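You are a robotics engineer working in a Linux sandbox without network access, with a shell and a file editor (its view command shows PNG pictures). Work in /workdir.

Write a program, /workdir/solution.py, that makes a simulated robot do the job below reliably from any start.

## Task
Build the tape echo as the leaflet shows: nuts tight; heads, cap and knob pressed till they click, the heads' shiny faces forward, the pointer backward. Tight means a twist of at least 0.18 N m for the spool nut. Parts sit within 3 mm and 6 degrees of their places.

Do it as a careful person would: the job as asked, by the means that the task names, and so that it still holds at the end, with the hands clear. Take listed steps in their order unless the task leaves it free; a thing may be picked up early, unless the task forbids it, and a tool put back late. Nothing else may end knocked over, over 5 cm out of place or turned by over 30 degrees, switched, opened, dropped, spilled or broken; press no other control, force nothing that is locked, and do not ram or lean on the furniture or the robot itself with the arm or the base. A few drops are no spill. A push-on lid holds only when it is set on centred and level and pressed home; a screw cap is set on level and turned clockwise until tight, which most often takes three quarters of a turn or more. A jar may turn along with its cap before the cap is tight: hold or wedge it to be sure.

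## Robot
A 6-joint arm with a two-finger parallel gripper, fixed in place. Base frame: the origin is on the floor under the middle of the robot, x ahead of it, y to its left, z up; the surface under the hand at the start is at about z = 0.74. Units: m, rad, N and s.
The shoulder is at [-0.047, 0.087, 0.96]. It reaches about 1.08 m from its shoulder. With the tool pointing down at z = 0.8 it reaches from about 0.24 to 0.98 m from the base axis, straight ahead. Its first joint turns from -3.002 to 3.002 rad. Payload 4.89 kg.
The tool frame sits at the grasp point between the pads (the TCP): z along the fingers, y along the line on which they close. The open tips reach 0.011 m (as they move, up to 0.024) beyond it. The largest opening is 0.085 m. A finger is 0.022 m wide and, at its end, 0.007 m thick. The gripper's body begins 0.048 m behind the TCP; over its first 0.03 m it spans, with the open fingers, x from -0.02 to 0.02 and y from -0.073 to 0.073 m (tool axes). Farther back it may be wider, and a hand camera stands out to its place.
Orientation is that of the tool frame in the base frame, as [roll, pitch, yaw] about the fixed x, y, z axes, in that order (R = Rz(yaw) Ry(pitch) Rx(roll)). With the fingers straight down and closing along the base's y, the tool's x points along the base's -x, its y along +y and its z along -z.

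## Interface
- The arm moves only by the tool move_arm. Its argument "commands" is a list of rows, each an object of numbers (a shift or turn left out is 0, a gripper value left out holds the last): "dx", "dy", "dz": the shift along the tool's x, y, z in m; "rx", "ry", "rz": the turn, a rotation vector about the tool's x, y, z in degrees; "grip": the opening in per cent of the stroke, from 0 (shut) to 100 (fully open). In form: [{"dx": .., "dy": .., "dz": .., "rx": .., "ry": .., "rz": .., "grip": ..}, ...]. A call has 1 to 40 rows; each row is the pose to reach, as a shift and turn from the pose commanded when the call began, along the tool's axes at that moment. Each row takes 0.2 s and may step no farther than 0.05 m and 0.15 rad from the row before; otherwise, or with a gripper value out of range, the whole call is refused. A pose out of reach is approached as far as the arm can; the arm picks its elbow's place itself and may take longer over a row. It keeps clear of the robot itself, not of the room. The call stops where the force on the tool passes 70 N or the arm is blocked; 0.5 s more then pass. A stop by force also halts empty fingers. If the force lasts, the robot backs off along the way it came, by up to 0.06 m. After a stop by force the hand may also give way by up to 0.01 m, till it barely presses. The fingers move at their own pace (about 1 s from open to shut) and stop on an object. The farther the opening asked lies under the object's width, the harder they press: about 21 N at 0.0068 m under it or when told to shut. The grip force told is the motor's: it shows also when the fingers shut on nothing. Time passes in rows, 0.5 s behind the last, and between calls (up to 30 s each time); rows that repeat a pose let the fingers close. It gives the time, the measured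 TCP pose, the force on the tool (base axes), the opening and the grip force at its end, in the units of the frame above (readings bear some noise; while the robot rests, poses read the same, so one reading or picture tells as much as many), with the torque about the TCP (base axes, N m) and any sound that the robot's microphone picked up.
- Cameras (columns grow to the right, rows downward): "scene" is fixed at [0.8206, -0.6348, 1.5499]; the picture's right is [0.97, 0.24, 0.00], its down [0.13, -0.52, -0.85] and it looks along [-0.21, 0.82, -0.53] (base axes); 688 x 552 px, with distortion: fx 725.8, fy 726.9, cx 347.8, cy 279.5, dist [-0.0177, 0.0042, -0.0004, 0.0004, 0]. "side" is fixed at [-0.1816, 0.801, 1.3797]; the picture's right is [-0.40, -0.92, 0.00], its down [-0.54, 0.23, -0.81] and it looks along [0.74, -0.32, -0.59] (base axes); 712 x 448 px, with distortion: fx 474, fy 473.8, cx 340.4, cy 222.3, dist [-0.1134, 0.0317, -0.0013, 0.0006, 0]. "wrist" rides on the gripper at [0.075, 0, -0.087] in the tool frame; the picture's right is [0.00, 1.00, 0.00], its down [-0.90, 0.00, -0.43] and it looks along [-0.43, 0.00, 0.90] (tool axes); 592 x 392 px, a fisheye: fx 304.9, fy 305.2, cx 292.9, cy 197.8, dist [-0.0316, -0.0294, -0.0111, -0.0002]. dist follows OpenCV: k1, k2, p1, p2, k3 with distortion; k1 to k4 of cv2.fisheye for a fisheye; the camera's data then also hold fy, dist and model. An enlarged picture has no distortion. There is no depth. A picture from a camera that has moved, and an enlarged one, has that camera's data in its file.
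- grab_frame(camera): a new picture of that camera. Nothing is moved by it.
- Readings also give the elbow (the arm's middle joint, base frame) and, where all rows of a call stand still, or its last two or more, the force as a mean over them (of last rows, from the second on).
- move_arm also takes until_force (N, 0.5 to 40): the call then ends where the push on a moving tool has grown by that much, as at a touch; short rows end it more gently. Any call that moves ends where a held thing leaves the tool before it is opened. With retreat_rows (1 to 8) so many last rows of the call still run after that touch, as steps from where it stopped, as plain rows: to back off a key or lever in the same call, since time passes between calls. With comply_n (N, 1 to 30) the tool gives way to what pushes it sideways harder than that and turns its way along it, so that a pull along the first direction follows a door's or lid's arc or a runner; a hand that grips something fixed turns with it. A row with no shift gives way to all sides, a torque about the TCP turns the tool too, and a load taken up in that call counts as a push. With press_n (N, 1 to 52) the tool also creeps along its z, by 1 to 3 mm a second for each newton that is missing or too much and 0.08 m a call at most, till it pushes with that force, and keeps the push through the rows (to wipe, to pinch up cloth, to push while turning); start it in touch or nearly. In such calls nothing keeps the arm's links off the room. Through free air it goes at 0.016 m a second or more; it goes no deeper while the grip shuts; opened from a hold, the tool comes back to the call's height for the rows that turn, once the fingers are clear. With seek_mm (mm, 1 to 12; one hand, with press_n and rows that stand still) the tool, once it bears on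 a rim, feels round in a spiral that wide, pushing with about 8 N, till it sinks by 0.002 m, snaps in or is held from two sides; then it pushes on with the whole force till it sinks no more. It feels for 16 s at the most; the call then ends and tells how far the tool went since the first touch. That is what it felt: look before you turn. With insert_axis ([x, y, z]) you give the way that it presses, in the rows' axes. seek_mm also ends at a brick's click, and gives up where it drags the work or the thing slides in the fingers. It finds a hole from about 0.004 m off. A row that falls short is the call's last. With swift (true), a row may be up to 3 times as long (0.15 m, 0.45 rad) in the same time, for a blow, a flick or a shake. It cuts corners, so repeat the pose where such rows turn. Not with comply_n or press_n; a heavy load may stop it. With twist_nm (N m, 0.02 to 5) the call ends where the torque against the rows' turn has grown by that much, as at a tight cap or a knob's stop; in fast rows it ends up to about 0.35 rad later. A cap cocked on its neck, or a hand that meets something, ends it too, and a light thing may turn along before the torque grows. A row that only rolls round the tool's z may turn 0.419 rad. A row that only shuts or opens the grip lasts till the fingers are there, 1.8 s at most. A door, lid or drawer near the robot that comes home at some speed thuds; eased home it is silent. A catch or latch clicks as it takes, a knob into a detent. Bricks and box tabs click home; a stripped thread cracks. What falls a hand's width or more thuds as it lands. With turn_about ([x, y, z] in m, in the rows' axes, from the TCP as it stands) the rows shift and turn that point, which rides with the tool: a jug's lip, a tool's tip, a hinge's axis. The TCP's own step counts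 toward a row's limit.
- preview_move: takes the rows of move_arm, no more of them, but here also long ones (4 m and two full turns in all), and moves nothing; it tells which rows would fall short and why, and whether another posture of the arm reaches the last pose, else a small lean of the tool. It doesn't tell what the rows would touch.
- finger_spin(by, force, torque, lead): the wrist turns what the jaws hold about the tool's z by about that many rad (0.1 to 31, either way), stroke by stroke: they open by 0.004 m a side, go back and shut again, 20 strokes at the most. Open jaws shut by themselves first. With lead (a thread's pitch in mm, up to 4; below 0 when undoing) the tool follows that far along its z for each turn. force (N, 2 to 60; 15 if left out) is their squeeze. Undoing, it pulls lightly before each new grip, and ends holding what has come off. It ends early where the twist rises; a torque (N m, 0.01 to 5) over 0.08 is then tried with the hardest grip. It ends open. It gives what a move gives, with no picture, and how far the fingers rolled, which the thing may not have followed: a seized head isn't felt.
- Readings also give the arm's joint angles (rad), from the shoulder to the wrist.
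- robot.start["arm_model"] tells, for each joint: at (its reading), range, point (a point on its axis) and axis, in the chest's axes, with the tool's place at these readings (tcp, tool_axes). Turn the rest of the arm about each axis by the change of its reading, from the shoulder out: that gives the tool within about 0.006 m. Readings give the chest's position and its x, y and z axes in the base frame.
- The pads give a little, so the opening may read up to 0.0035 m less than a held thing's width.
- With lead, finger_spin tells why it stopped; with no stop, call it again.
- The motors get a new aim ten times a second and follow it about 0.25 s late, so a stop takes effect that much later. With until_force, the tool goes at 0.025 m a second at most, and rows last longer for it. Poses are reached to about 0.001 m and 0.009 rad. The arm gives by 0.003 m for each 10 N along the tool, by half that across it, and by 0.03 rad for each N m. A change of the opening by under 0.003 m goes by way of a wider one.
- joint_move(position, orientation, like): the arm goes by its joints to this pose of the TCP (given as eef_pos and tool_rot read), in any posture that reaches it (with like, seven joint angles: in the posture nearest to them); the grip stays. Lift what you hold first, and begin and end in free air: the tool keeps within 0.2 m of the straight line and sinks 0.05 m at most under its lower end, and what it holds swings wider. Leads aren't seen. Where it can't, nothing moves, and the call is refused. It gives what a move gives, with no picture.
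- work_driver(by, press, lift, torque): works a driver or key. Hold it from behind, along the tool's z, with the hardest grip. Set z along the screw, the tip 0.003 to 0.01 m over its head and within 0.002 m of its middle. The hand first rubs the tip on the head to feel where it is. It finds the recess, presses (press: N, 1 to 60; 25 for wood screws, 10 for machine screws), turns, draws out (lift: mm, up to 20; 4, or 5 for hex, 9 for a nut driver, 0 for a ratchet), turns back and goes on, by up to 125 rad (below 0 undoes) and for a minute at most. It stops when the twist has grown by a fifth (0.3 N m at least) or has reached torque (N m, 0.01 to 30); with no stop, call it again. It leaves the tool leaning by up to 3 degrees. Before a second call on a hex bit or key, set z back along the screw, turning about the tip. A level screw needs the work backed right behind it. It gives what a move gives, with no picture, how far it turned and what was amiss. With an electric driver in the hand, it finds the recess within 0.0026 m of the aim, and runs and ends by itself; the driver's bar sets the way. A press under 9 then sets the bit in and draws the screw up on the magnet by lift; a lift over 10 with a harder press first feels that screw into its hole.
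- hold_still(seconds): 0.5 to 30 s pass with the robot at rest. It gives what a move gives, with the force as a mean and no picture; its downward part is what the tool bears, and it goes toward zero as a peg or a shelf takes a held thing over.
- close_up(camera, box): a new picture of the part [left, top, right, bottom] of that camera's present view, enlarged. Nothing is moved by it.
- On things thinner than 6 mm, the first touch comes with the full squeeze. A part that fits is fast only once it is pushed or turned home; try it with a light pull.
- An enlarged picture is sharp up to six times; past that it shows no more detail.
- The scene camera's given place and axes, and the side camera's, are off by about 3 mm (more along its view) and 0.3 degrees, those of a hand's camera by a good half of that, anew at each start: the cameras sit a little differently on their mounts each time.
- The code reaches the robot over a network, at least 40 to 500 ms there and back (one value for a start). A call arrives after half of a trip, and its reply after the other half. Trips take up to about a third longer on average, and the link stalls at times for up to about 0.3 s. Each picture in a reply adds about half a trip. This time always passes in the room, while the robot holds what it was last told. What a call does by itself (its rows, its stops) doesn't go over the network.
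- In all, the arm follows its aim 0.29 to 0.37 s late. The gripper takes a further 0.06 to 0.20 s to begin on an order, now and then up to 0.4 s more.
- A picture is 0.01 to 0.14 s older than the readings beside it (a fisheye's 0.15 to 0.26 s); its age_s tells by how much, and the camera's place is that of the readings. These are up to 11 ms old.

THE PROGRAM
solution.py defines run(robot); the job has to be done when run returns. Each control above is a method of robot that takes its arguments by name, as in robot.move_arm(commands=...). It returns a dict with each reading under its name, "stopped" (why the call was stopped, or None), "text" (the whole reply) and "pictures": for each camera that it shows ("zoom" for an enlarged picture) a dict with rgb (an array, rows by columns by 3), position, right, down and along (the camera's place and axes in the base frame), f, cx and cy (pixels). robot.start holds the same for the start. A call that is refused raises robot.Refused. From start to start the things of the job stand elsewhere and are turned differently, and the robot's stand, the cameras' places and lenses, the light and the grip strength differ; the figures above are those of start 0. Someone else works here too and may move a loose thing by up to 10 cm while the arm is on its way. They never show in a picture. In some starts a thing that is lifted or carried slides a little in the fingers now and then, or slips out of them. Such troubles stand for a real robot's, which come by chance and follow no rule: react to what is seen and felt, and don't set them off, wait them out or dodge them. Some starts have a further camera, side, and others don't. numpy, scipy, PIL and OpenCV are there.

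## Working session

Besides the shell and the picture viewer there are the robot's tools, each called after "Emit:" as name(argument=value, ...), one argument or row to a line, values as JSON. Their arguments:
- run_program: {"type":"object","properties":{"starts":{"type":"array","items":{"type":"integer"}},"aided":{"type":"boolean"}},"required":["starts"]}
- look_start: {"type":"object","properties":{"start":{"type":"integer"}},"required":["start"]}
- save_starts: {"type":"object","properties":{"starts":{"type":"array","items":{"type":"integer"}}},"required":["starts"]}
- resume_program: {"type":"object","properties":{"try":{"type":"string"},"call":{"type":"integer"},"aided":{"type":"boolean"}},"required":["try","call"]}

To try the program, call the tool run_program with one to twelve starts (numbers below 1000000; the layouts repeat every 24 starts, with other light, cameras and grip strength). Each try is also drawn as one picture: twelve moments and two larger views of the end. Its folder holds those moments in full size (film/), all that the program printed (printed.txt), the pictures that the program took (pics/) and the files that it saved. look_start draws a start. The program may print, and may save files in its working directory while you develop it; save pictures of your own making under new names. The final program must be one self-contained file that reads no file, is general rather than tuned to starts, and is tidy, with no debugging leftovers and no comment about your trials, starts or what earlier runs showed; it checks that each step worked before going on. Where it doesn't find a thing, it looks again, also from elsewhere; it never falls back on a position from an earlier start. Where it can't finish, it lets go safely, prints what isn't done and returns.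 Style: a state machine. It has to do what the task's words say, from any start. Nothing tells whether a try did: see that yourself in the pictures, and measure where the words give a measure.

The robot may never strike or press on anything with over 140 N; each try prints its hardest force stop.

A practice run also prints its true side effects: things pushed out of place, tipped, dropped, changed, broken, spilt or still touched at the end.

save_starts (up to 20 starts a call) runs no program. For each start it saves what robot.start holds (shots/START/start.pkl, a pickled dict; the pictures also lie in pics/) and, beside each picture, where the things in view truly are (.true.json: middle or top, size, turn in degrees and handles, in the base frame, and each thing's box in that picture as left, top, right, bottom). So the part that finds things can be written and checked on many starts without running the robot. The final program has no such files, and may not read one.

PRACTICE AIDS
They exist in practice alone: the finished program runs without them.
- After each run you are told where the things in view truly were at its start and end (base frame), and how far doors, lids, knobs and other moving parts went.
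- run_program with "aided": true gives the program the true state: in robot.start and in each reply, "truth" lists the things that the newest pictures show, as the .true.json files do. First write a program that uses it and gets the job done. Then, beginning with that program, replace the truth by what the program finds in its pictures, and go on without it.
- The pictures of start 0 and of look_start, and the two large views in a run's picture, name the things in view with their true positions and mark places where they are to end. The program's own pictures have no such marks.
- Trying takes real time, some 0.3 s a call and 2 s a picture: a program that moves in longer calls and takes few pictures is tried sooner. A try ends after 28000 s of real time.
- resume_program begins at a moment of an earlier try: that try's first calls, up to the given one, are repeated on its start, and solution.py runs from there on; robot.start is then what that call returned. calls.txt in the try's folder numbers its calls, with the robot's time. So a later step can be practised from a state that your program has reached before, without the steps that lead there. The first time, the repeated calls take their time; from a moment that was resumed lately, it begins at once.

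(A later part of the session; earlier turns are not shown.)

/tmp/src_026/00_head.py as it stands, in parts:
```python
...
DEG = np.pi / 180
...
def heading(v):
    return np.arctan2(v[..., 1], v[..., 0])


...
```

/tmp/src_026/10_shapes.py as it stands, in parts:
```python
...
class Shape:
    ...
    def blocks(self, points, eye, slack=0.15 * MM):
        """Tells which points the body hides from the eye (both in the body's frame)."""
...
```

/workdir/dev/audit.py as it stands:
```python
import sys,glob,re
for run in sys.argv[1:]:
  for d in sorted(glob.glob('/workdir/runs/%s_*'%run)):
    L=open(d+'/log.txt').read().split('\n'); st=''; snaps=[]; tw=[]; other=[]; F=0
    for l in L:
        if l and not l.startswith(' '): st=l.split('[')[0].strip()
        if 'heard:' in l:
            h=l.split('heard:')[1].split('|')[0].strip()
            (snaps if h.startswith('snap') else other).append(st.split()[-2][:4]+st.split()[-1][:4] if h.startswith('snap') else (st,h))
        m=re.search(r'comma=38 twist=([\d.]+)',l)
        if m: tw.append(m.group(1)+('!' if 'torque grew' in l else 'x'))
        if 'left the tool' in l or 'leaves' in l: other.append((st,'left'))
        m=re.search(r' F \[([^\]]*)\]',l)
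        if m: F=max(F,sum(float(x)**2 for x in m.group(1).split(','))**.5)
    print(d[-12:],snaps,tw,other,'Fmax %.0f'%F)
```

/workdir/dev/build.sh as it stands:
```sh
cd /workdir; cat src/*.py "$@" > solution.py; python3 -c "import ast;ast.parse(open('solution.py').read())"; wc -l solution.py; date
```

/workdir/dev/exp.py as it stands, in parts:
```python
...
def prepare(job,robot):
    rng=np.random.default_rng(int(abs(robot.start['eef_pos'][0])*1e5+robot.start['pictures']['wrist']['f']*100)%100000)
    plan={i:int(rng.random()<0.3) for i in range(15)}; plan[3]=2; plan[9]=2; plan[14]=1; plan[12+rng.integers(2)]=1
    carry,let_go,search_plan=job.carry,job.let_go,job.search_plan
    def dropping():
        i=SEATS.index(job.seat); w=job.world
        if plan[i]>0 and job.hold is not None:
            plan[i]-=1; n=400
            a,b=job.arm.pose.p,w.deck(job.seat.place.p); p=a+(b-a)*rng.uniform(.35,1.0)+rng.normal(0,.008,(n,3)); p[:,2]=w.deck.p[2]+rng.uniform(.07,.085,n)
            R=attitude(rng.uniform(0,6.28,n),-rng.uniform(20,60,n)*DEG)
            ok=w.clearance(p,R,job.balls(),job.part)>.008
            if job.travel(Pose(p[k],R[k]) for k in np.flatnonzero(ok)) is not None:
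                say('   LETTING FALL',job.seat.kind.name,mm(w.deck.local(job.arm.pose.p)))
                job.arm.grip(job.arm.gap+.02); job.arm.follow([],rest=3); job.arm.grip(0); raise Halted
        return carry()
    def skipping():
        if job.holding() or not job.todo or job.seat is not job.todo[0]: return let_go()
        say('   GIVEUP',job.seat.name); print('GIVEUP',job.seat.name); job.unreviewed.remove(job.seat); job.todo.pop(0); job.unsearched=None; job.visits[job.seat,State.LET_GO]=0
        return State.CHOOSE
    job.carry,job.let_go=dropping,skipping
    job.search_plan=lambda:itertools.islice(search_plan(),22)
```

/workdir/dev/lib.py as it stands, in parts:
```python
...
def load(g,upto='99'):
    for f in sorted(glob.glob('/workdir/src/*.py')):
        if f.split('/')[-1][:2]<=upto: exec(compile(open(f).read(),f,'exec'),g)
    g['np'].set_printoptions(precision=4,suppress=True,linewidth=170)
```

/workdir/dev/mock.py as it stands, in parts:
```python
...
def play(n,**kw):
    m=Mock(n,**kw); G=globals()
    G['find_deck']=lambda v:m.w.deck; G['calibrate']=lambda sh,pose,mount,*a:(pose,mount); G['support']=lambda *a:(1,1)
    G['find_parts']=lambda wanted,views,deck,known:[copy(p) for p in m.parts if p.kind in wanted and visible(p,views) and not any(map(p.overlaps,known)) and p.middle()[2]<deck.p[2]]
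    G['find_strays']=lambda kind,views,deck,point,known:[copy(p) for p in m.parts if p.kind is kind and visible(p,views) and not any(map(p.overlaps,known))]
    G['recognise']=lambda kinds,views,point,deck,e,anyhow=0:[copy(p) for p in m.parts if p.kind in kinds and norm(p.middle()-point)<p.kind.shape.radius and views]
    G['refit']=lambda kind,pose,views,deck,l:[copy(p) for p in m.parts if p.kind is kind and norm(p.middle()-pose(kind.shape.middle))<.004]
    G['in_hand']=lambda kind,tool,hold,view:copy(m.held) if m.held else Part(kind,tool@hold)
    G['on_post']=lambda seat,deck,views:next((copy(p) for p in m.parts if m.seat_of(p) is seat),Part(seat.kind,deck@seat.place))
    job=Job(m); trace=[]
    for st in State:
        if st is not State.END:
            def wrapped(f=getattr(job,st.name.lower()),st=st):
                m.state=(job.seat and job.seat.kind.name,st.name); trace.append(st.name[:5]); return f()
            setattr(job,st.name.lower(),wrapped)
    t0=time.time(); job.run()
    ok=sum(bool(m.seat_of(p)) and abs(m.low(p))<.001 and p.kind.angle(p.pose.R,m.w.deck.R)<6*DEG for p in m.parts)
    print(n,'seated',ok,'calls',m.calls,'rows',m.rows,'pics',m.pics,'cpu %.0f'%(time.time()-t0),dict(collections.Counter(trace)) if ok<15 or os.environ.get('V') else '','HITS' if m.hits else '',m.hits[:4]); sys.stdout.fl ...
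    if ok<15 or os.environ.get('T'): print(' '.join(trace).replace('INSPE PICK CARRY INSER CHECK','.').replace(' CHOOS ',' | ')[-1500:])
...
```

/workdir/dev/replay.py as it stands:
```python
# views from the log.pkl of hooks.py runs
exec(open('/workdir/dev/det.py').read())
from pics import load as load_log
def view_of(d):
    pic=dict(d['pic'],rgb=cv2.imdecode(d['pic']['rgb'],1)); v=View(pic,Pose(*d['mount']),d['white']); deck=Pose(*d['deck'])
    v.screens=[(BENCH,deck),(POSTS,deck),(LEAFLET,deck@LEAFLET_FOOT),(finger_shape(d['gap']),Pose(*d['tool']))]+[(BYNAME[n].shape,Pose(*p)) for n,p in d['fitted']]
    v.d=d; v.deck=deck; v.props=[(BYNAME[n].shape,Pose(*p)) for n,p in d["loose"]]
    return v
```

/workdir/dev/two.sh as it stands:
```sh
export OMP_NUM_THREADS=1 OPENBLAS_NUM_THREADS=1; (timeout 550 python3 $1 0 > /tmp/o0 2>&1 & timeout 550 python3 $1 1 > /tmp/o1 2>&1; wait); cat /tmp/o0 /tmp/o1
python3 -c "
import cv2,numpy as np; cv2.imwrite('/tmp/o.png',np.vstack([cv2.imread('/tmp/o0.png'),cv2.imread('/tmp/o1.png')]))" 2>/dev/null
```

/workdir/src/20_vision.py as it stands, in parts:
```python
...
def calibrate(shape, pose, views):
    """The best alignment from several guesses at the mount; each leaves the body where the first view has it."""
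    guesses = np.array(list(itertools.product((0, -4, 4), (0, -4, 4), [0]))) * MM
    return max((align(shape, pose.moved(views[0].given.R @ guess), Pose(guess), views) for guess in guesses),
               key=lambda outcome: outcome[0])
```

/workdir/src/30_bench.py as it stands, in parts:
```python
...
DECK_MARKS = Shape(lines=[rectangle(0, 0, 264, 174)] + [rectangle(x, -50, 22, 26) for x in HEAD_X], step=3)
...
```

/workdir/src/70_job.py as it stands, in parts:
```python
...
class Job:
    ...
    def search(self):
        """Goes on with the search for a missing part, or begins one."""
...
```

```bash
cd /workdir; sed -i "s/G\['calibrate'\]=lambda sh,pose,mount,\*a:(pose,mount)/G['calibrate']=lambda sh,pose,*a:(1,pose,Pose())/" dev/mock.py; sed -i 's/job.search_plan=lambda:itertools.islice(search_plan(),22)/job.search_plan=lambda s:itertools.islice(search_plan(s),22)/' dev/exp.py; (NS="0 5" SLIP=0.005 SHOVE=0.005 T=1 sh dev/two.sh dev/mock.py | grep -v "mock:" | cut -c1-300); cat > /tmp/c77.py <<'EOF'
exec(open('/workdir/dev/replay.py').read())
import pickle
for run,ds in pickle.load(open('/tmp/cal.pkl','rb')):
    views=[view_of(d) for d in ds]; deck=views[1].deck
    for v in views: v.screens=v.screens[3:]
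    r=calibrate(DECK_MARKS,deck,views); print(run,round(r[0],2),r[1].p.round(4),round(heading(r[1].R[:,0])/DEG,2),end=' | ')
EOF
python3 /tmp/c77.py; sh dev/build.sh dev/hooks.py
```

```text
0 seated 15 calls 334 rows 2793 pics 153 cpu 14   []
FIND_ SURVE | INSPE PICK SET_D INSPE PICK SET_D . | . | . | . | . | INSPE PICK CARRY RECOV CHECK | INSPE PICK CARRY INSER RECOV CHECK | . | INSPE PICK CARRY RECOV | SEARC INSPE PICK SET_D . | . | . | . | INSPE PICK SET_D INSPE PICK CARRY INSER SCREW CHECK | INSPE | INSPE PICK SET_D INSPE PICK CARRY 
5 seated 15 calls 367 rows 3104 pics 171 cpu 13   []
FIND_ SURVE | . | INSPE PICK SET_D INSPE PICK CARRY RECOV | SEARC INSPE PICK SET_D INSPE PICK CARRY RECOV | SEARC INSPE PICK SET_D . | INSPE PICK SET_D . | . | INSPE PICK SET_D . | . | INSPE | INSPE PICK SET_D . | . | INSPE PICK SET_D . | . | INSPE PICK SET_D . | . | INSPE PICK CARRY INSER SCREW CHE
027_start77 0.93 [0.6045 0.5043 0.8011] -45.24 | 025_start56 0.89 [0.6397 0.4693 0.8025] -45.07 | 025_start57 0.89 [0.6754 0.3635 0.8018] -44.99 | 025_start58 0.91 [0.6402 0.4707 0.801 ] -44.88 | 025_start59 0.94 [ 0.4354 -0.5336  0.8018] -135.11 | 025_start60 0.91 [0.6032 0.5065 0.8029] -44.9 | 025_start61 0.93 [0.6041 0.5061 0.802 ] -45.0 | 025_start62 0.93 [0.7464 0.4339 0.8013] -45.1 | 025_start63 0.93 [0.6396 0.4694 0.802 ] -45.22 | 025_start64 0.92 [0.6041 0.5056 0.8018] -45.2 | 025_start65 0.91 [0.6753 0.4353 0.8019] -45.07 | 025_start66 0.9 [0.605  0.5044 0.8003] -45.08 | 025_start67 0.94 [0.6049 0.5757 0.8015] -45.39 | 026_start68 0.94 [ 0.7846 -0.1193  0.8012] -90.07 | 026_start69 0.91 [0.711  0.3986 0.8017] -45.22 | 026_start70 0.94 [ 0.6344 -0.22    0.8014] -89.97 | 026_start71 0.93 [0.7469 0.4342 0.8007] -45.07 | 026_start72 0.94 [0.6041 0.5054 0.8017] -44.87 | 026_start73 0.92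 [0.5687 0.5407 0.801 ] -44.75 | 026_start74 0.93 [0.6402 0.4703 0.8014] -45.05 | 026_start75 0.93 [0.6758 0.5057 0.8013] -44.89 | 026_start76 0.94 [0.6759 0.4353 0.8016] -44.94 | 026_start78 0.91 [0.675  0.5053 0.8015] -44.97 | 026_start79 0.92 [0.818  0.2223 0.8006] -44.84 | 2036 solution.py
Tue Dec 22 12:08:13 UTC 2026
```

Emit:
run_program(
  starts=[77,78,80,81,82,83,84,85,86,87,88,89],
)

```text
start 77: the program ran to its end; ended at 956 s after 461 calls; force stops 0; side effects: none; picture: runs/028_start77/film.png
truly, at the start (base frame, m): head cover middle [0.41, 0.693, 0.766], turned -45.0 degrees; guide roller middle [0.852, 0.32, 0.76], turned 119.0 degrees; guide roller middle [0.895, 0.205, 0.748], turned 80.0 degrees; guide roller middle [0.794, 0.292, 0.76], turned -135.0 degrees; capstan sleeve middle [0.923, 0.272, 0.749], turned 4.0 degrees; pinch roller middle [0.916, 0.354, 0.756], turned -69.0 degrees; full spool middle [0.412, 0.851, 0.755], turned 170.0 degrees; empty spool middle [0.658, 0.26, 0.746], turned 136.0 degrees; erase head middle [0.323, 0.745, 0.762], turned 46.0 degrees; record head middle [0.531, 0.811, 0.75], turned -139.0 degrees; play head middle [0.532, 0.387, 0.75], turned 36.0 degrees; roller cap middle [0.743, 0.24, 0.759], turned -161.0 degrees; spool nut middle [0.325, 0.638, 0.758], turned -105.0 degrees; spool nut middle [0.532, 0.32, 0.746], turned 66.0 degrees; speed knob middle [0.684, 0.202, 0.749], turned -128.0 degrees
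truly, at the end (base frame, m): head cover middle [0.556, 0.482, 0.816], turned -45.0 degrees; guide roller middle [0.491, 0.528, 0.814], turned 103.0 degrees; guide roller middle [0.517, 0.575, 0.814], turned 85.0 degrees; guide roller middle [0.675, 0.416, 0.814], turned -129.0 degrees; capstan sleeve middle [0.636, 0.442, 0.815], turned 58.0 degrees; pinch roller middle [0.618, 0.424, 0.814], turned -30.0 degrees; full spool middle [0.583, 0.592, 0.814], turned -157.0 degrees; empty spool middle [0.692, 0.481, 0.814], turned 120.0 degrees; erase head middle [0.535, 0.503, 0.813], turned -45.0 degrees; record head middle [0.557, 0.482, 0.813], turned -45.0 degrees; play head middle [0.578, 0.461, 0.813], turned -45.0 degrees; roller cap middle [0.618, 0.425, 0.831], turned -156.0 degrees; spool nut middle [0.692, 0.482, 0.827], turned -131.0 degrees; spool nut middle [0.582, 0.592, 0.827], turned 22.0 degrees; speed knob middle [0.64, 0.54, 0.815], turned -46.0 degrees; sliding door middle [0.793, 0.678, 1.041], slid to 0.97 (shut 0.0, open 0.97)
truly, parts that move: sliding door slides from 0 (shut) to 970 (open) mm: 970 at the start, 970 to 970 on the way, 970 at the end; iron heat dial turns from 0 (shut) to 270 (open) degrees: 0 at the start, 0 to 0 on the way, 0 at the end
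FIND_DECK SURVEY . ins pic SET_DOWN . . . . . . . ins pic SET_DOWN . . ins pic SET_DOWN . . ins pic car ins SCREW che ins pic car ins SCREW che . REVIEW real 1514 s

start 78: the program ran to its end; ended at 954 s after 470 calls; force stops 0; side effects: none; picture: runs/028_start78/film.png
truly, at the start (base frame, m): head cover middle [0.545, 0.84, 0.761], turned 93.0 degrees; guide roller middle [0.832, 0.252, 0.76], turned -66.0 degrees; guide roller middle [0.986, 0.361, 0.748], turned 29.0 degrees; guide roller middle [0.77, 0.231, 0.75], turned 137.0 degrees; capstan sleeve middle [0.87, 0.272, 0.761], turned 90.0 degrees; pinch roller middle [0.602, 0.34, 0.748], turned 9.0 degrees; full spool middle [0.583, 0.682, 0.758], turned -45.0 degrees; empty spool middle [0.968, 0.228, 0.746], turned -82.0 degrees; erase head middle [0.354, 0.594, 0.75], turned 69.0 degrees; record head middle [0.424, 0.762, 0.762], turned 13.0 degrees; play head middle [0.389, 0.625, 0.75], turned -133.0 degrees; roller cap middle [0.6, 0.411, 0.747], turned -166.0 degrees; spool nut middle [0.392, 0.694, 0.758], turned 63.0 degrees; spool nut middle [0.639, 0.282, 0.746], turned 123.0 degrees; speed knob middle [0.92, 0.149, 0.749], turned -15.0 degrees
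truly, at the end (base frame, m): head cover middle [0.628, 0.482, 0.816], turned 135.0 degrees; guide roller middle [0.587, 0.576, 0.814], turned -82.0 degrees; guide roller middle [0.56, 0.529, 0.814], turned 47.0 degrees; guide roller middle [0.746, 0.418, 0.814], turned -75.0 degrees; capstan sleeve middle [0.706, 0.443, 0.815], turned 125.0 degrees; pinch roller middle [0.688, 0.425, 0.814], turned 4.0 degrees; full spool middle [0.653, 0.593, 0.814], turned -59.0 degrees; empty spool middle [0.763, 0.483, 0.814], turned -98.0 degrees; erase head middle [0.606, 0.504, 0.813], turned -45.0 degrees; record head middle [0.627, 0.483, 0.813], turned -45.0 degrees; play head middle [0.648, 0.462, 0.813], turned -45.0 degrees; roller cap middle [0.688, 0.426, 0.831], turned -172.0 degrees; spool nut middle [0.763, 0.483, 0.827], turned 44.0 degrees; spool nut middle [0.652, 0.593, 0.827], turned 165.0 degrees; speed knob middle [0.71, 0.541, 0.815], turned -43.0 degrees; tape echo leaflet middle [0.796, 0.626, 0.888], turned -45.0 degrees
truly, parts that move: sliding door slides from 0 (shut) to 970 (open) mm: 970 at the start, 970 to 970 on the way, 970 at the end
FIND_DECK SURVEY . . . ins pic SET_DOWN . ins pic SET_DOWN . . ins pic SET_DOWN . . . . . . ins pic car ins SCREW che ins pic car RECOVER SEARCH ins pic car ins SCREW che . REVIEW real 1562 s

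start 80: the program ran to its end; ended at 859 s after 459 calls; force stops 0; side effects: none; picture: runs/028_start80/film.png
truly, at the start (base frame, m): head cover middle [0.487, 0.781, 0.761], turned 38.0 degrees; guide roller middle [0.809, 0.13, 0.75], turned -33.0 degrees; guide roller middle [0.843, 0.382, 0.76], turned 33.0 degrees; guide roller middle [0.778, 0.106, 0.748], turned -29.0 degrees; capstan sleeve middle [0.851, 0.304, 0.761], turned 32.0 degrees; pinch roller middle [0.607, 0.312, 0.748], turned 9.0 degrees; full spool middle [0.548, 0.647, 0.758], turned -45.0 degrees; empty spool middle [0.548, 0.249, 0.746], turned 43.0 degrees; erase head middle [0.481, 0.623, 0.762], turned 78.0 degrees; record head middle [0.302, 0.615, 0.75], turned 123.0 degrees; play head middle [0.382, 0.674, 0.762], turned -174.0 degrees; roller cap middle [0.945, 0.341, 0.747], turned -112.0 degrees; spool nut middle [0.515, 0.598, 0.758], turned 151.0 degrees; spool nut middle [0.911, 0.367, 0.746], turned -42.0 degrees; speed knob middle [0.827, 0.241, 0.761], turned 166.0 degrees; tape echo deck middle [0.64, 0.47, 0.793], turned -45.0 degrees
truly, at the end (base frame, m): head cover middle [0.59, 0.447, 0.816], turned -45.0 degrees; guide roller middle [0.71, 0.381, 0.814], turned 73.0 degrees; guide roller middle [0.525, 0.493, 0.814], turned 8.0 degrees; guide roller middle [0.551, 0.54, 0.814], turned 47.0 degrees; capstan sleeve middle [0.67, 0.407, 0.815], turned 37.0 degrees; pinch roller middle [0.652, 0.389, 0.814], turned 4.0 degrees; full spool middle [0.617, 0.557, 0.814], turned -60.0 degrees; empty spool middle [0.727, 0.447, 0.814], turned 98.0 degrees; erase head middle [0.57, 0.468, 0.813], turned -45.0 degrees; record head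 middle [0.591, 0.447, 0.813], turned -45.0 degrees; play head middle [0.612, 0.426, 0.813], turned -44.0 degrees; roller cap middle [0.653, 0.39, 0.831], turned -68.0 degrees; spool nut middle [0.727, 0.447, 0.827], turned 94.0 degrees; spool nut middle [0.616, 0.557, 0.827], turned -51.0 degrees; speed knob middle [0.674, 0.505, 0.815], turned -46.0 degrees; tape echo deck middle [0.639, 0.47, 0.793], turned -45.0 degrees
truly, parts that move: sliding door slides from 0 (shut) to 970 (open) mm: 970 at the start, 970 to 970 on the way, 970 at the end
FIND_DECK SURVEY . . . . . . ins pic SET_DOWN . . . . . . ins pic ins pic SET_DOWN ins pic car ins SCREW che ins pic car ins SCREW che . REVIEW real 1495 s

start 81: the program ran to its end; ended at 877 s after 442 calls; force stops 0; side effects: none; picture: runs/028_start81/film.png
truly, at the start (base frame, m): head cover middle [0.481, 0.552, 0.766], turned -45.0 degrees; guide roller middle [0.958, 0.296, 0.748], turned -170.0 degrees; guide roller middle [0.689, 0.162, 0.75], turned -74.0 degrees; guide roller middle [0.785, 0.197, 0.76], turned -78.0 degrees; capstan sleeve middle [0.976, 0.208, 0.761], turned 10.0 degrees; pinch roller middle [0.851, 0.161, 0.76], turned -3.0 degrees; full spool middle [0.583, 0.541, 0.758], turned -45.0 degrees; empty spool middle [0.883, 0.226, 0.758], turned -58.0 degrees; erase head middle [0.629, 0.209, 0.75], turned -176.0 degrees; record head middle [0.397, 0.51, 0.762], turned -89.0 degrees; play head middle [0.346, 0.522, 0.75], turned -160.0 degrees; roller cap middle [0.753, 0.09, 0.747], turned -170.0 degrees; spool nut middle [0.504, 0.616, 0.758], turned 56.0 degrees; spool nut middle [0.95, 0.073, 0.746], turned 43.0 degrees; speed knob middle [0.908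, 0.028, 0.749], turned 38.0 degrees; tape echo deck middle [0.675, 0.364, 0.793], turned -45.0 degrees
truly, at the end (base frame, m): head cover middle [0.628, 0.342, 0.816], turned -45.0 degrees; guide roller middle [0.561, 0.389, 0.814], turned -156.0 degrees; guide roller middle [0.745, 0.276, 0.814], turned 109.0 degrees; guide roller middle [0.587, 0.434, 0.814], turned -73.0 degrees; capstan sleeve middle [0.706, 0.302, 0.815], turned 37.0 degrees; pinch roller middle [0.688, 0.284, 0.814], turned -19.0 degrees; full spool middle [0.652, 0.452, 0.814], turned -60.0 degrees; empty spool middle [0.762, 0.341, 0.814], turned -63.0 degrees; erase head middle [0.606, 0.363, 0.813], turned -45.0 degrees; record head middle [0.627, 0.342, 0.813], turned -46.0 degrees; play head middle [0.648, 0.32, 0.813], turned -45.0 degrees; roller cap middle [0.688, 0.284, 0.831], turned -164.0 degrees; spool nut middle [0.763, 0.342, 0.827], turned 18.0 degrees; spool nut middle [0.652, 0.452, 0.827], turned 78.0 degrees; speed knob middle [0.71, 0.4, 0.815], turned -44.0 degrees; tape echo deck middle [0.675, 0.364, 0.793], turned -45.0 degrees
truly, parts that move: sliding door slides from 0 (shut) to 970 (open) mm: 970 at the start, 970 to 970 on the way, 970 at the end; iron heat dial turns from 0 (shut) to 270 (open) degrees: 0 at the start, 0 to 0 on the way, 0 at the end
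FIND_DECK SURVEY . . . . ins pic SET_DOWN . . ins pic SET_DOWN . . . . . . ins pic car ins SCREW che ins pic car ins SCREW che . REVIEW real 1553 s

start 82: the program ran to its end; ended at 866 s after 456 calls; force stops 0; side effects: none; picture: runs/028_start82/film.png
truly, at the start (base frame, m): head cover middle [0.31, 0.664, 0.761], turned -46.0 degrees; guide roller middle [0.786, 0.217, 0.76], turned -2.0 degrees; guide roller middle [0.867, 0.156, 0.748], turned -139.0 degrees; guide roller middle [0.667, 0.213, 0.748], turned -105.0 degrees; capstan sleeve middle [0.919, 0.165, 0.749], turned -134.0 degrees; pinch roller middle [0.935, 0.231, 0.756], turned 106.0 degrees; full spool middle [0.476, 0.698, 0.758], turned -134.0 degrees; empty spool middle [0.793, 0.297, 0.758], turned 126.0 degrees; erase head middle [0.424, 0.767, 0.762], turned 31.0 degrees; record head middle [0.52, 0.383, 0.75], turned -9.0 degrees; play head middle [0.401, 0.663, 0.762], turned 3.0 degrees; roller cap middle [0.966, 0.351, 0.747], turned 112.0 degrees; spool nut middle [0.507, 0.818, 0.746], turned -156.0 degrees; spool nut middle [0.938, 0.313, 0.758], turned -69.0 degrees; speed knob middle [0.6, 0.337, 0.749], turned -38.0 degrees; tape echo deck middle [0.64, 0.47, 0.793], turned -45.0 degrees
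truly, at the end (base frame, m): head cover middle [0.591, 0.448, 0.816], turned -44.0 degrees; guide roller middle [0.525, 0.494, 0.814], turned -7.0 degrees; guide roller middle [0.71, 0.383, 0.814], turned -117.0 degrees; guide roller middle [0.551, 0.541, 0.814], turned -99.0 degrees; capstan sleeve middle [0.67, 0.408, 0.815], turned -79.0 degrees; pinch roller middle [0.653, 0.391, 0.814], turned 83.0 degrees; full spool middle [0.616, 0.558, 0.814], turned -159.0 degrees; empty spool middle [0.727, 0.448, 0.814], turned 142.0 degrees; erase head middle [0.57, 0.469, 0.813], turned -44.0 degrees; record head middle [0.591, 0.447, 0.813], turned -45.0 degrees; play head middle [0.613, 0.426, 0.813], turned -44.0 degrees; roller cap middle [0.653, 0.39, 0.831], turned -172.0 degrees; spool nut middle [0.616, 0.558, 0.827], turned 118.0 degrees; spool nut middle [0.727, 0.448, 0.827], turned -82.0 degrees; speed knob middle [0.675, 0.506, 0.815], turned -45.0 degrees; tape echo leaflet middle [0.761, 0.591, 0.888], turned -45.0 degrees
truly, parts that move: sliding door slides from 0 (shut) to 970 (open) mm: 970 at the start, 970 to 970 on the way, 970 at the end
FIND_DECK SURVEY . . . . ins pic ins . . . . ins pic SET_DOWN . ins . . . ins pic SET_DOWN ins pic car ins SCREW che ins pic SET_DOWN ins pic car ins SCREW che . REVIEW real 1467 s

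start 83: the program ran to its end; ended at 852 s after 437 calls; force stops 0; side effects: none; picture: runs/028_start83/film.png
truly, at the start (base frame, m): head cover middle [0.753, -0.389, 0.761], turned 2.0 degrees; guide roller middle [0.253, -0.759, 0.76], turned 121.0 degrees; guide roller middle [0.271, -0.655, 0.76], turned 146.0 degrees; guide roller middle [0.328, -0.836, 0.748], turned -153.0 degrees; capstan sleeve middle [0.202, -0.593, 0.749], turned -132.0 degrees; pinch roller middle [0.255, -0.531, 0.748], turned 4.0 degrees; full spool middle [0.619, -0.208, 0.758], turned 179.0 degrees; empty spool middle [0.093, -0.637, 0.746], turned 177.0 degrees; erase head middle [0.632, -0.418, 0.762], turned -72.0 degrees; record head middle [0.342, -0.413, 0.75], turned 17.0 degrees; play head middle [0.622, -0.372, 0.762], turned -1.0 degrees; roller cap middle [0.312, -0.685, 0.759], turned 54.0 degrees; spool nut middle [0.678, -0.256, 0.758], turned 148.0 degrees; spool nut middle [0.139, -0.749, 0.758], turned 11.0 degrees; speed knob middle [0.173, -0.825, 0.749], turned 55.0 degrees
truly, at the end (base frame, m): head cover middle [0.413, -0.486, 0.816], turned 45.0 degrees; guide roller middle [0.506, -0.446, 0.814], turned 157.0 degrees; guide roller middle [0.348, -0.604, 0.814], turned 152.0 degrees; guide roller middle [0.459, -0.42, 0.814], turned -119.0 degrees; capstan sleeve middle [0.373, -0.564, 0.815], turned -107.0 degrees; pinch roller middle [0.356, -0.547, 0.814], turned -22.0 degrees; full spool middle [0.523, -0.511, 0.814], turned 173.0 degrees; empty spool middle [0.413, -0.621, 0.814], turned -130.0 degrees; erase head middle [0.434, -0.464, 0.813], turned -135.0 degrees; record head middle [0.413, -0.486, 0.813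], turned -135.0 degrees; play head middle [0.392, -0.507, 0.813], turned -136.0 degrees; roller cap middle [0.355, -0.547, 0.831], turned 60.0 degrees; spool nut middle [0.413, -0.621, 0.827], turned 123.0 degrees; spool nut middle [0.523, -0.511, 0.827], turned 24.0 degrees; speed knob middle [0.471, -0.569, 0.815], turned -137.0 degrees; tape echo leaflet middle [0.556, -0.654, 0.888], turned -135.0 degrees
truly, parts that move: sliding door slides from 0 (shut) to 970 (open) mm: 970 at the start, 970 to 970 on the way, 970 at the end
FIND_DECK SURVEY . . . . . . . . . . . . ins pic car ins SCREW che ins pic car ins SCREW che . REVIEW real 1585 s

start 84: the program ran to its end; ended at 958 s after 439 calls; force stops 0; side effects: none; picture: runs/028_start84/film.png
truly, at the start (base frame, m): head cover middle [0.279, 0.672, 0.754], turned -60.0 degrees; guide roller middle [0.865, 0.427, 0.748], turned 169.0 degrees; guide roller middle [0.634, 0.262, 0.748], turned 33.0 degrees; guide roller middle [0.929, 0.278, 0.75], turned 25.0 degrees; capstan sleeve middle [0.824, 0.157, 0.749], turned -116.0 degrees; pinch roller middle [0.665, 0.32, 0.76], turned -108.0 degrees; full spool middle [0.421, 0.786, 0.758], turned -67.0 degrees; empty spool middle [0.814, 0.384, 0.758], turned 150.0 degrees; erase head middle [0.505, 0.665, 0.762], turned 11.0 degrees; record head middle [0.285, 0.745, 0.749], turned 76.0 degrees; play head middle [0.457, 0.638, 0.762], turned 132.0 degrees; roller cap middle [0.897, 0.327, 0.759], turned -1.0 degrees; spool nut middle [0.473, 0.725, 0.758], turned -177.0 degrees; spool nut middle [0.876, 0.225, 0.746], turned -121.0 degrees; speed knob middle [0.767, 0.245, 0.761], turned -135.0 degrees
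truly, at the end (base frame, m): head cover middle [0.556, 0.482, 0.816], turned -45.0 degrees; guide roller middle [0.517, 0.577, 0.814], turned -154.0 degrees; guide roller middle [0.489, 0.53, 0.814], turned 5.0 degrees; guide roller middle [0.675, 0.419, 0.814], turned 163.0 degrees; capstan sleeve middle [0.635, 0.444, 0.815], turned -100.0 degrees; pinch roller middle [0.617, 0.427, 0.814], turned 176.0 degrees; full spool middle [0.581, 0.594, 0.814], turned -91.0 degrees; empty spool middle [0.692, 0.484, 0.814], turned 145.0 degrees; erase head middle [0.535, 0.504, 0.813], turned -45.0 degrees; record head middle [0.556, 0.483, 0.813], turned -45.0 degrees; play head middle [0.577, 0.462, 0.813], turned -45.0 degrees; roller cap middle [0.618, 0.426, 0.831], turned 54.0 degrees; spool nut middle [0.692, 0.483, 0.827], turned 111.0 degrees; spool nut middle [0.581, 0.594, 0.827], turned -136.0 degrees; speed knob middle [0.639, 0.541, 0.815], turned -46.0 degrees; tape echo leaflet middle [0.725, 0.626, 0.888], turned -45.0 degrees
truly, parts that move: sliding door slides from 0 (shut) to 970 (open) mm: 970 at the start, 970 to 970 on the way, 970 at the end; iron heat dial turns from 0 (shut) to 270 (open) degrees: 0 at the start, 0 to 0 on the way, 0 at the end
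FIND_DECK SURVEY . ins pic SET_DOWN . . . ins pic car car ins che ins pic SET_DOWN . ins pic SET_DOWN . . . . . . ins pic car ins SCREW che ins pic car ins SCREW che . REVIEW real 1519 s

start 85: the program ran to its end; ended at 856 s after 460 calls; force stops 0; side effects: none; picture: runs/028_start85/film.png
truly, at the start (base frame, m): head cover middle [0.297, 0.727, 0.761], turned -47.0 degrees; guide roller middle [0.767, 0.132, 0.748], turned -26.0 degrees; guide roller middle [0.64, 0.282, 0.748], turned 105.0 degrees; guide roller middle [0.766, 0.313, 0.76], turned -44.0 degrees; capstan sleeve middle [0.724, 0.372, 0.761], turned -138.0 degrees; pinch roller middle [0.881, 0.394, 0.755], turned 23.0 degrees; full spool middle [0.513, 0.682, 0.758], turned -45.0 degrees; empty spool middle [0.788, 0.386, 0.758], turned 145.0 degrees; erase head middle [0.472, 0.614, 0.762], turned -127.0 degrees; record head middle [0.281, 0.597, 0.75], turned 111.0 degrees; play head middle [0.308, 0.633, 0.75], turned -124.0 degrees; roller cap middle [0.895, 0.249, 0.747], turned -172.0 degrees; spool nut middle [0.411, 0.699, 0.758], turned 73.0 degrees; spool nut middle [0.677, 0.308, 0.758], turned -126.0 degrees; speed knob middle [0.694, 0.198, 0.749], turned 129.0 degrees; tape echo deck middle [0.605, 0.506, 0.793], turned -45.0 degrees
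truly, at the end (base frame, m): head cover middle [0.556, 0.482, 0.816], turned -45.0 degrees; guide roller middle [0.516, 0.576, 0.814], turned 48.0 degrees; guide roller middle [0.49, 0.529, 0.814], turned 99.0 degrees; guide roller middle [0.675, 0.418, 0.814], turned -31.0 degrees; capstan sleeve middle [0.635, 0.443, 0.815], turned -117.0 degrees; pinch roller middle [0.618, 0.426, 0.814], turned 42.0 degrees; full spool middle [0.582, 0.593, 0.814], turned -49.0 degrees; empty spool middle [0.692, 0.483, 0.814], turned 148.0 degrees; erase head middle [0.535, 0.504, 0.813], turned -45.0 degrees; record head middle [0.556, 0.483, 0.813], turned -45.0 degrees; play head middle [0.577, 0.462, 0.813], turned -45.0 degrees; roller cap middle [0.617, 0.426, 0.831], turned -97.0 degrees; spool nut middle [0.581, 0.593, 0.827], turned 50.0 degrees; spool nut middle [0.692, 0.483, 0.827], turned -112.0 degrees; speed knob middle [0.639, 0.541, 0.815], turned -46.0 degrees; tape echo deck middle [0.604, 0.505, 0.793], turned -45.0 degrees
truly, parts that move: sliding door slides from 0 (shut) to 970 (open) mm: 970 at the start, 970 to 970 on the way, 970 at the end
FIND_DECK SURVEY . . . . . . . . ins pic SET_DOWN . . . . ins pic car ins SCREW che ins pic car ins SCREW che . REVIEW real 1458 s

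start 86: the program ran to its end; ended at 1000 s after 446 calls; force stops 0; side effects: none; picture: runs/028_start86/film.png
truly, at the start (base frame, m): head cover middle [0.448, 0.629, 0.761], turned 60.0 degrees; guide roller middle [0.639, 0.371, 0.748], turned 87.0 degrees; guide roller middle [1.007, 0.147, 0.748], turned 166.0 degrees; guide roller middle [0.837, 0.231, 0.76], turned -74.0 degrees; capstan sleeve middle [1.078, 0.229, 0.749], turned -148.0 degrees; pinch roller middle [0.958, 0.066, 0.748], turned -81.0 degrees; full spool middle [0.622, 0.574, 0.758], turned 160.0 degrees; empty spool middle [0.899, 0.313, 0.758], turned -24.0 degrees; erase head middle [0.625, 0.757, 0.75], turned -38.0 degrees; record head middle [0.623, 0.326, 0.75], turned 31.0 degrees; play head middle [0.554, 0.61, 0.762], turned 2.0 degrees; roller cap middle [0.731, 0.259, 0.747], turned -76.0 degrees; spool nut middle [0.554, 0.718, 0.758], turned -19.0 degrees; spool nut middle [0.931, 0.136, 0.758], turned -106.0 degrees; speed knob middle [0.844, 0.171, 0.755], turned 47.0 degrees
truly, at the end (base frame, m): head cover middle [0.699, 0.411, 0.816], turned -45.0 degrees; guide roller middle [0.659, 0.505, 0.814], turned 91.0 degrees; guide roller middle [0.632, 0.458, 0.814], turned 152.0 degrees; guide roller middle [0.817, 0.346, 0.814], turned -72.0 degrees; capstan sleeve middle [0.778, 0.372, 0.815], turned -94.0 degrees; pinch roller middle [0.76, 0.354, 0.814], turned -87.0 degrees; full spool middle [0.724, 0.522, 0.814], turned 165.0 degrees; empty spool middle [0.834, 0.411, 0.814], turned -19.0 degrees; erase head middle [0.677, 0.433, 0.813], turned -45.0 degrees; record head middle [0.698, 0.412, 0.813], turned -45.0 degrees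; play head middle [0.719, 0.39, 0.813], turned -45.0 degrees; roller cap middle [0.76, 0.354, 0.831], turned -80.0 degrees; spool nut middle [0.834, 0.412, 0.827], turned -45.0 degrees; spool nut middle [0.724, 0.522, 0.827], turned -71.0 degrees; speed knob middle [0.782, 0.47, 0.815], turned -44.0 degrees; tape echo deck middle [0.746, 0.434, 0.793], turned -45.0 degrees
truly, parts that move: sliding door slides from 0 (shut) to 970 (open) mm: 970 at the start, 970 to 970 on the way, 970 at the end
FIND_DECK SURVEY ins pic SET_DOWN . . . . ins pic SET_DOWN . . . ins pic SET_DOWN . . . . . ins pic car ins SCREW che ins pic car ins SCREW che ins pic SET_DOWN . REVIEW real 1553 s

start 87: the program ran to its end; ended at 854 s after 415 calls; force stops 0; side effects: none; picture: runs/028_start87/film.png
truly, at the start (base frame, m): head cover middle [0.31, 0.653, 0.761], turned 4.0 degrees; guide roller middle [0.93, 0.174, 0.748], turned -8.0 degrees; guide roller middle [0.537, 0.397, 0.748], turned 19.0 degrees; guide roller middle [0.595, 0.339, 0.748], turned 152.0 degrees; capstan sleeve middle [0.727, 0.266, 0.761], turned 29.0 degrees; pinch roller middle [0.95, 0.34, 0.748], turned 90.0 degrees; full spool middle [0.548, 0.647, 0.758], turned -45.0 degrees; empty spool middle [0.813, 0.289, 0.758], turned 71.0 degrees; erase head middle [0.567, 0.304, 0.75], turned -131.0 degrees; record head middle [0.491, 0.75, 0.762], turned 31.0 degrees; play head middle [0.358, 0.742, 0.751], turned -130.0 degrees; roller cap middle [0.938, 0.275, 0.759], turned -110.0 degrees; spool nut middle [0.514, 0.801, 0.746], turned -75.0 degrees; spool nut middle [0.864, 0.186, 0.758], turned -119.0 degrees; speed knob middle [0.661, 0.244, 0.749], turned 109.0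 degrees
truly, at the end (base frame, m): head cover middle [0.591, 0.447, 0.816], turned -45.0 degrees; guide roller middle [0.709, 0.383, 0.814], turned 47.0 degrees; guide roller middle [0.551, 0.541, 0.814], turned 12.0 degrees; guide roller middle [0.524, 0.494, 0.814], turned 126.0 degrees; capstan sleeve middle [0.67, 0.409, 0.815], turned 35.0 degrees; pinch roller middle [0.652, 0.39, 0.814], turned 64.0 degrees; full spool middle [0.617, 0.558, 0.814], turned -49.0 degrees; empty spool middle [0.727, 0.447, 0.814], turned 76.0 degrees; erase head middle [0.57, 0.469, 0.813], turned -45.0 degrees; record head middle [0.591, 0.448, 0.813], turned -45.0 degrees; roller cap middle [0.652, 0.39, 0.831], turned -86.0 degrees; spool nut middle [0.616, 0.558, 0.827], turned -161.0 degrees; spool nut middle [0.727, 0.448, 0.827], turned -110.0 degrees; speed knob middle [0.674, 0.506, 0.815], turned -45.0 degrees; tape echo leaflet middle [0.76, 0.591, 0.888], turned -45.0 degrees; sliding door middle [0.828, 0.643, 1.041], slid to 0.97 (shut 0.0, open 0.97)
truly, parts that move: sliding door slides from 0 (shut) to 970 (open) mm: 970 at the start, 970 to 970 on the way, 970 at the end
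FIND_DECK SURVEY . . ins pic SET_DOWN . . . . . . . . . . ins pic car ins SCREW che ins pic car ins SCREW che . REVIEW real 1472 s

start 88: the program ran to its end; ended at 755 s after 404 calls; force stops 0; side effects: none; picture: runs/028_start88/film.png
truly, at the start (base frame, m): head cover middle [0.368, 0.697, 0.766], turned 47.0 degrees; guide roller middle [0.892, 0.306, 0.76], turned -105.0 degrees; guide roller middle [0.828, 0.14, 0.748], turned 86.0 degrees; guide roller middle [0.469, 0.421, 0.748], turned -132.0 degrees; capstan sleeve middle [0.884, 0.372, 0.761], turned 18.0 degrees; pinch roller middle [0.662, 0.321, 0.76], turned 180.0 degrees; full spool middle [0.446, 0.782, 0.758], turned -154.0 degrees; empty spool middle [0.876, 0.207, 0.746], turned -152.0 degrees; erase head middle [0.431, 0.58, 0.762], turned -45.0 degrees; record head middle [0.292, 0.704, 0.762], turned 140.0 degrees; play head middle [0.543, 0.687, 0.762], turned -62.0 degrees; roller cap middle [0.771, 0.23, 0.759], turned -8.0 degrees; spool nut middle [0.482, 0.62, 0.758], turned 13.0 degrees; spool nut middle [0.699, 0.265, 0.758], turned 43.0 degrees; speed knob middle [0.558, 0.381, 0.749], turned -108.0 degrees; tape echo deck middle [0.604, 0.506, 0.793], turned -45.0 degrees
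truly, at the end (base frame, m): head cover middle [0.557, 0.483, 0.816], turned -45.0 degrees; guide roller middle [0.675, 0.418, 0.814], turned -100.0 degrees; guide roller middle [0.49, 0.53, 0.814], turned 169.0 degrees; guide roller middle [0.516, 0.577, 0.814], turned -117.0 degrees; capstan sleeve middle [0.636, 0.444, 0.815], turned 63.0 degrees; pinch roller middle [0.618, 0.427, 0.814], turned 104.0 degrees; full spool middle [0.582, 0.594, 0.814], turned -149.0 degrees; empty spool middle [0.692, 0.484, 0.814], turned -107.0 degrees; erase head middle [0.535, 0.505, 0.813], turned -45.0 degrees; record head middle [0.556, 0.483, 0.813], turned -45.0 degrees; play head middle [0.578, 0.462, 0.813], turned -45.0 degrees; roller cap middle [0.618, 0.426, 0.831], turned -3.0 degrees; spool nut middle [0.692, 0.483, 0.827], turned -36.0 degrees; spool nut middle [0.582, 0.594, 0.827], turned 73.0 degrees; speed knob middle [0.64, 0.541, 0.815], turned -45.0 degrees; tape echo leaflet middle [0.725, 0.626, 0.888], turned -45.0 degrees
truly, parts that move: sliding door slides from 0 (shut) to 970 (open) mm: 970 at the start, 970 to 970 on the way, 970 at the end
FIND_DECK SURVEY . . ins pic SET_DOWN . . . . . . . . . . ins pic car ins SCREW che ins pic car ins SCREW che . REVIEW real 1305 s

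start 89: the program ran to its end; ended at 1044 s after 488 calls; force stops 0; side effects: none; picture: runs/028_start89/film.png
truly, at the start (base frame, m): head cover middle [0.421, 0.673, 0.761], turned 148.0 degrees; guide roller middle [0.979, 0.247, 0.76], turned 131.0 degrees; guide roller middle [0.84, 0.078, 0.748], turned -140.0 degrees; guide roller middle [0.869, 0.309, 0.76], turned 162.0 degrees; capstan sleeve middle [0.961, 0.121, 0.749], turned 40.0 degrees; pinch roller middle [0.986, 0.319, 0.748], turned -112.0 degrees; full spool middle [0.535, 0.774, 0.746], turned 126.0 degrees; empty spool middle [0.691, 0.185, 0.746], turned 72.0 degrees; erase head middle [0.484, 0.718, 0.762], turned -165.0 degrees; record head middle [0.35, 0.662, 0.749], turned -156.0 degrees; play head middle [0.532, 0.651, 0.762], turned 54.0 degrees; roller cap middle [0.933, 0.258, 0.759], turned -5.0 degrees; spool nut middle [0.375, 0.588, 0.758], turned 168.0 degrees; spool nut middle [0.895, 0.112, 0.746], turned -29.0 degrees; speed knob middle [0.764, 0.122, 0.749], turned -156.0 degrees
truly, at the end (base frame, m): head cover middle [0.627, 0.413, 0.816], turned 135.0 degrees; guide roller middle [0.745, 0.349, 0.814], turned -174.0 degrees; guide roller middle [0.56, 0.46, 0.814], turned -132.0 degrees; guide roller middle [0.587, 0.507, 0.814], turned 149.0 degrees; capstan sleeve middle [0.706, 0.374, 0.815], turned 85.0 degrees; pinch roller middle [0.688, 0.356, 0.814], turned -91.0 degrees; full spool middle [0.652, 0.524, 0.814], turned 101.0 degrees; empty spool middle [0.763, 0.413, 0.814], turned 115.0 degrees; erase head middle [0.606, 0.434, 0.813], turned -45.0 degrees; record head middle [0.627, 0.413, 0.813], turned -45.0 degrees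; play head middle [0.648, 0.392, 0.813], turned -45.0 degrees; roller cap middle [0.688, 0.356, 0.831], turned 48.0 degrees; spool nut middle [0.763, 0.413, 0.827], turned 142.0 degrees; spool nut middle [0.652, 0.523, 0.827], turned -49.0 degrees; speed knob middle [0.71, 0.471, 0.815], turned -47.0 degrees; tape echo leaflet middle [0.796, 0.555, 0.888], turned -45.0 degrees
truly, parts that move: sliding door slides from 0 (shut) to 970 (open) mm: 970 at the start, 970 to 970 on the way, 970 at the end
FIND_DECK SURVEY . ins pic SET_DOWN . . . . . . . ins pic SET_DOWN . . . . ins pic car ins SCREW che ins pic car ins SCREW che . REVIEW real 1579 s
```

```bash
cd /workdir; python3 dev/audit.py 028 | cut -c1-220; grep -h calibrated runs/028*/log.txt | awk '{printf "%s ", $NF}'; echo; cat > /tmp/marg.py <<'EOF'
import glob,re,collections,numpy as np
S=collections.defaultdict(list)
for f in sorted(glob.glob('/workdir/runs/02[23568]*/log.txt')):
    if '026_start77' in f or '026_start78' in f: continue
    L=open(f).read().split('\n'); st=''; blocks=[]
    for l in L:
        if l and l[0]!=' ': blocks.append([l])
        elif blocks: blocks[-1].append(l)
    for b,nx in zip(blocks,blocks[1:]+[['END']]):
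        s=b[0].split()[0]; n=nx[0].split()[0]
        for tag,cond in (('on_post',s in('CHECK',)),('on_post',s=='REVIEW'),('fresh',s=='PICK' and n in('CARRY','SET_DOWN')),('found',s=='SURVEY')):
            if not cond: continue
            M=[re.search(tag+r' \w+ (.*) sc ([\d.]+) w [\d.]+ at \[(.*)\] tilt ([\d.]+) yaw ([-\d.]+)',l) for l in b]; M=[m for m in M if m]
            for m in (M[-1:] if s=='CHECK' else M): S[s,m.group(1)].append((float(m.group(2)),f[14:25],len(M)))
for k,v in sorted(S.items()):
    v.sort(); print(k,len(v),'min',[x[0] for x in v[:3]],v[0][1],'med',v[len(v)//2][0],'multi %d'%sum(x[2]>1 for x in v) if k[0]=='CHECK' else '')
EOF
python3 /tmp/marg.py
```

```text
/028_start77 ['erashead', 'recohead', 'playhead', 'rollcap', 'speeknob'] ['0.32!', '0.38!'] [] Fmax 14
/028_start78 ['erashead', 'recohead', 'playhead', 'rollcap', 'speeknob'] ['0.36!', '0.33!'] [('CARRY spool nut', 'left')] Fmax 12
/028_start80 ['erashead', 'recohead', 'playhead', 'rollcap', 'speeknob'] ['0.37x', '0.21!', '0.36x', '0.24!'] [] Fmax 9
/028_start81 ['erashead', 'recohead', 'playhead', 'rollcap', 'speeknob'] ['0.33!', '0.37!'] [] Fmax 13
/028_start82 ['erashead', 'recohead', 'playhead', 'rollcap', 'speeknob'] ['0.35!', '0.26!'] [] Fmax 13
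/028_start83 ['erashead', 'recohead', 'playhead', 'rollcap', 'speeknob'] ['0.34x', '0.3!', '0.33x', '0.23!'] [] Fmax 10
/028_start84 ['erashead', 'recohead', 'playhead', 'rollcap', 'speeknob'] ['0.34!', '0.36!'] [] Fmax 14
/028_start85 ['erashead', 'recohead', 'playhead', 'rollcap', 'speeknob'] ['0.33!', '0.35!'] [] Fmax 15
/028_start86 ['erashead', 'recohead', 'playhead', 'rollcap', 'speeknob'] ['0.34!', '0.32!'] [] Fmax 12
/028_start87 ['erashead', 'recohead', 'playhead', 'rollcap', 'speeknob'] ['0.32!', '0.33!'] [] Fmax 12
/028_start88 ['erashead', 'recohead', 'playhead', 'rollcap', 'speeknob'] ['0.35!', '0.29!'] [] Fmax 12
/028_start89 ['erashead', 'recohead', 'playhead', 'rollcap', 'speeknob'] ['0.37!', '0.38!'] [] Fmax 14
0.93 0.92 0.9 0.94 0.91 0.91 0.94 0.94 0.93 0.94 0.95 0.9 
('CHECK', 'capstan sleeve') 52 min [0.49, 0.53, 0.53] 023_start40 med 0.72 multi 8
('CHECK', 'empty spool') 52 min [0.51, 0.54, 0.61] 025_start67 med 0.77 multi 11
('CHECK', 'erase head') 55 min [0.14, 0.6, 0.64] 023_start33 med 0.79 multi 2
('CHECK', 'full spool') 52 min [0.6, 0.6, 0.62] 025_start64 med 0.75 multi 10
('CHECK', 'guide roller') 159 min [0.5, 0.53, 0.53] 028_start83 med 0.78 multi 9
('CHECK', 'head cover') 53 min [0.41, 0.43, 0.45] 023_start33 med 0.61 multi 23
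('CHECK', 'pinch roller') 52 min [0.46, 0.53, 0.54] 028_start83 med 0.82 multi 1
('CHECK', 'play head') 54 min [0.48, 0.49, 0.51] 023_start36 med 0.67 multi 2
('CHECK', 'record head') 54 min [0.51, 0.57, 0.58] 028_start78 med 0.79 multi 1
('CHECK', 'roller cap') 52 min [0.57, 0.61, 0.66] 023_start36 med 0.81 multi 1
('CHECK', 'speed knob') 52 min [0.62, 0.68, 0.69] 028_start81 med 0.77 multi 1
('CHECK', 'spool nut') 104 min [0.55, 0.56, 0.56] 028_start87 med 0.73 multi 0
('PICK', 'capstan sleeve') 60 min [0.42, 0.54, 0.58] 022_start28 med 0.78 
('PICK', 'empty spool') 54 min [0.84, 0.84, 0.84] 025_start56 med 0.89 
('PICK', 'erase head') 61 min [0.63, 0.64, 0.64] 023_start38 med 0.84 
('PICK', 'full spool') 57 min [0.74, 0.74, 0.78] 022_start29 med 0.9 
('PICK', 'guide roller') 184 min [0.38, 0.4, 0.41] 025_start62 med 0.83 
('PICK', 'head cover') 79 min [0.27, 0.33, 0.37] 023_start42 med 0.68 
('PICK', 'pinch roller') 66 min [0.62, 0.65, 0.65] 028_start87 med 0.83 
('PICK', 'play head') 63 min [0.46, 0.46, 0.52] 023_start40 med 0.81 
('PICK', 'record head') 71 min [0.65, 0.69, 0.69] 025_start60 med 0.84 
('PICK', 'roller cap') 54 min [0.62, 0.63, 0.63] 026_start73 med 0.76 
('PICK', 'speed knob') 58 min [0.67, 0.68, 0.73] 022_start26 med 0.8 
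('PICK', 'spool nut') 121 min [0.24, 0.26, 0.35] 025_start56 med 0.8 
('REVIEW', 'capstan sleeve') 52 min [0.45, 0.46, 0.48] 028_start83 med 0.74 
('REVIEW', 'full spool') 32 min [0.48, 0.49, 0.57] 026_start69 med 0.68 
('REVIEW', 'guide roller') 156 min [0.56, 0.57, 0.57] 023_start33 med 0.82 
('REVIEW', 'head cover') 52 min [0.42, 0.45, 0.48] 022_start31 med 0.78 
('REVIEW', 'roller cap') 52 min [0.59, 0.59, 0.6] 023_start33 med 0.83 
('REVIEW', 'speed knob') 52 min [0.73, 0.76, 0.78] 022_start25 med 0.88 
('REVIEW', 'spool nut') 104 min [0.45, 0.48, 0.5] 025_start66 med 0.71 
('SURVEY', 'capstan sleeve') 54 min [0.42, 0.43, 0.45] 028_start83 med 0.79 
('SURVEY', 'empty spool') 54 min [0.81, 0.81, 0.82] 022_start26 med 0.87 
('SURVEY', 'erase head') 54 min [0.6, 0.65, 0.68] 026_start69 med 0.79 
('SURVEY', 'full spool') 54 min [0.6, 0.62, 0.64] 026_start71 med 0.86 
('SURVEY', 'guide roller') 162 min [0.4, 0.57, 0.58] 025_start56 med 0.82 
('SURVEY', 'head cover') 54 min [0.5, 0.51, 0.57] 026_start71 med 0.69 
('SURVEY', 'pinch roller') 54 min [0.67, 0.67, 0.71] 025_start58 med 0.81 
('SURVEY', 'play head') 54 min [0.51, 0.53, 0.56] 026_start73 med 0.71 
('SURVEY', 'record head') 54 min [0.53, 0.62, 0.62] 026_start69 med 0.75 
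('SURVEY', 'roller cap') 54 min [0.43, 0.44, 0.45] 025_start57 med 0.59 
('SURVEY', 'speed knob') 54 min [0.56, 0.6, 0.67] 022_start26 med 0.74 
('SURVEY', 'spool nut') 108 min [0.59, 0.61, 0.65] 023_start42 med 0.77 
```

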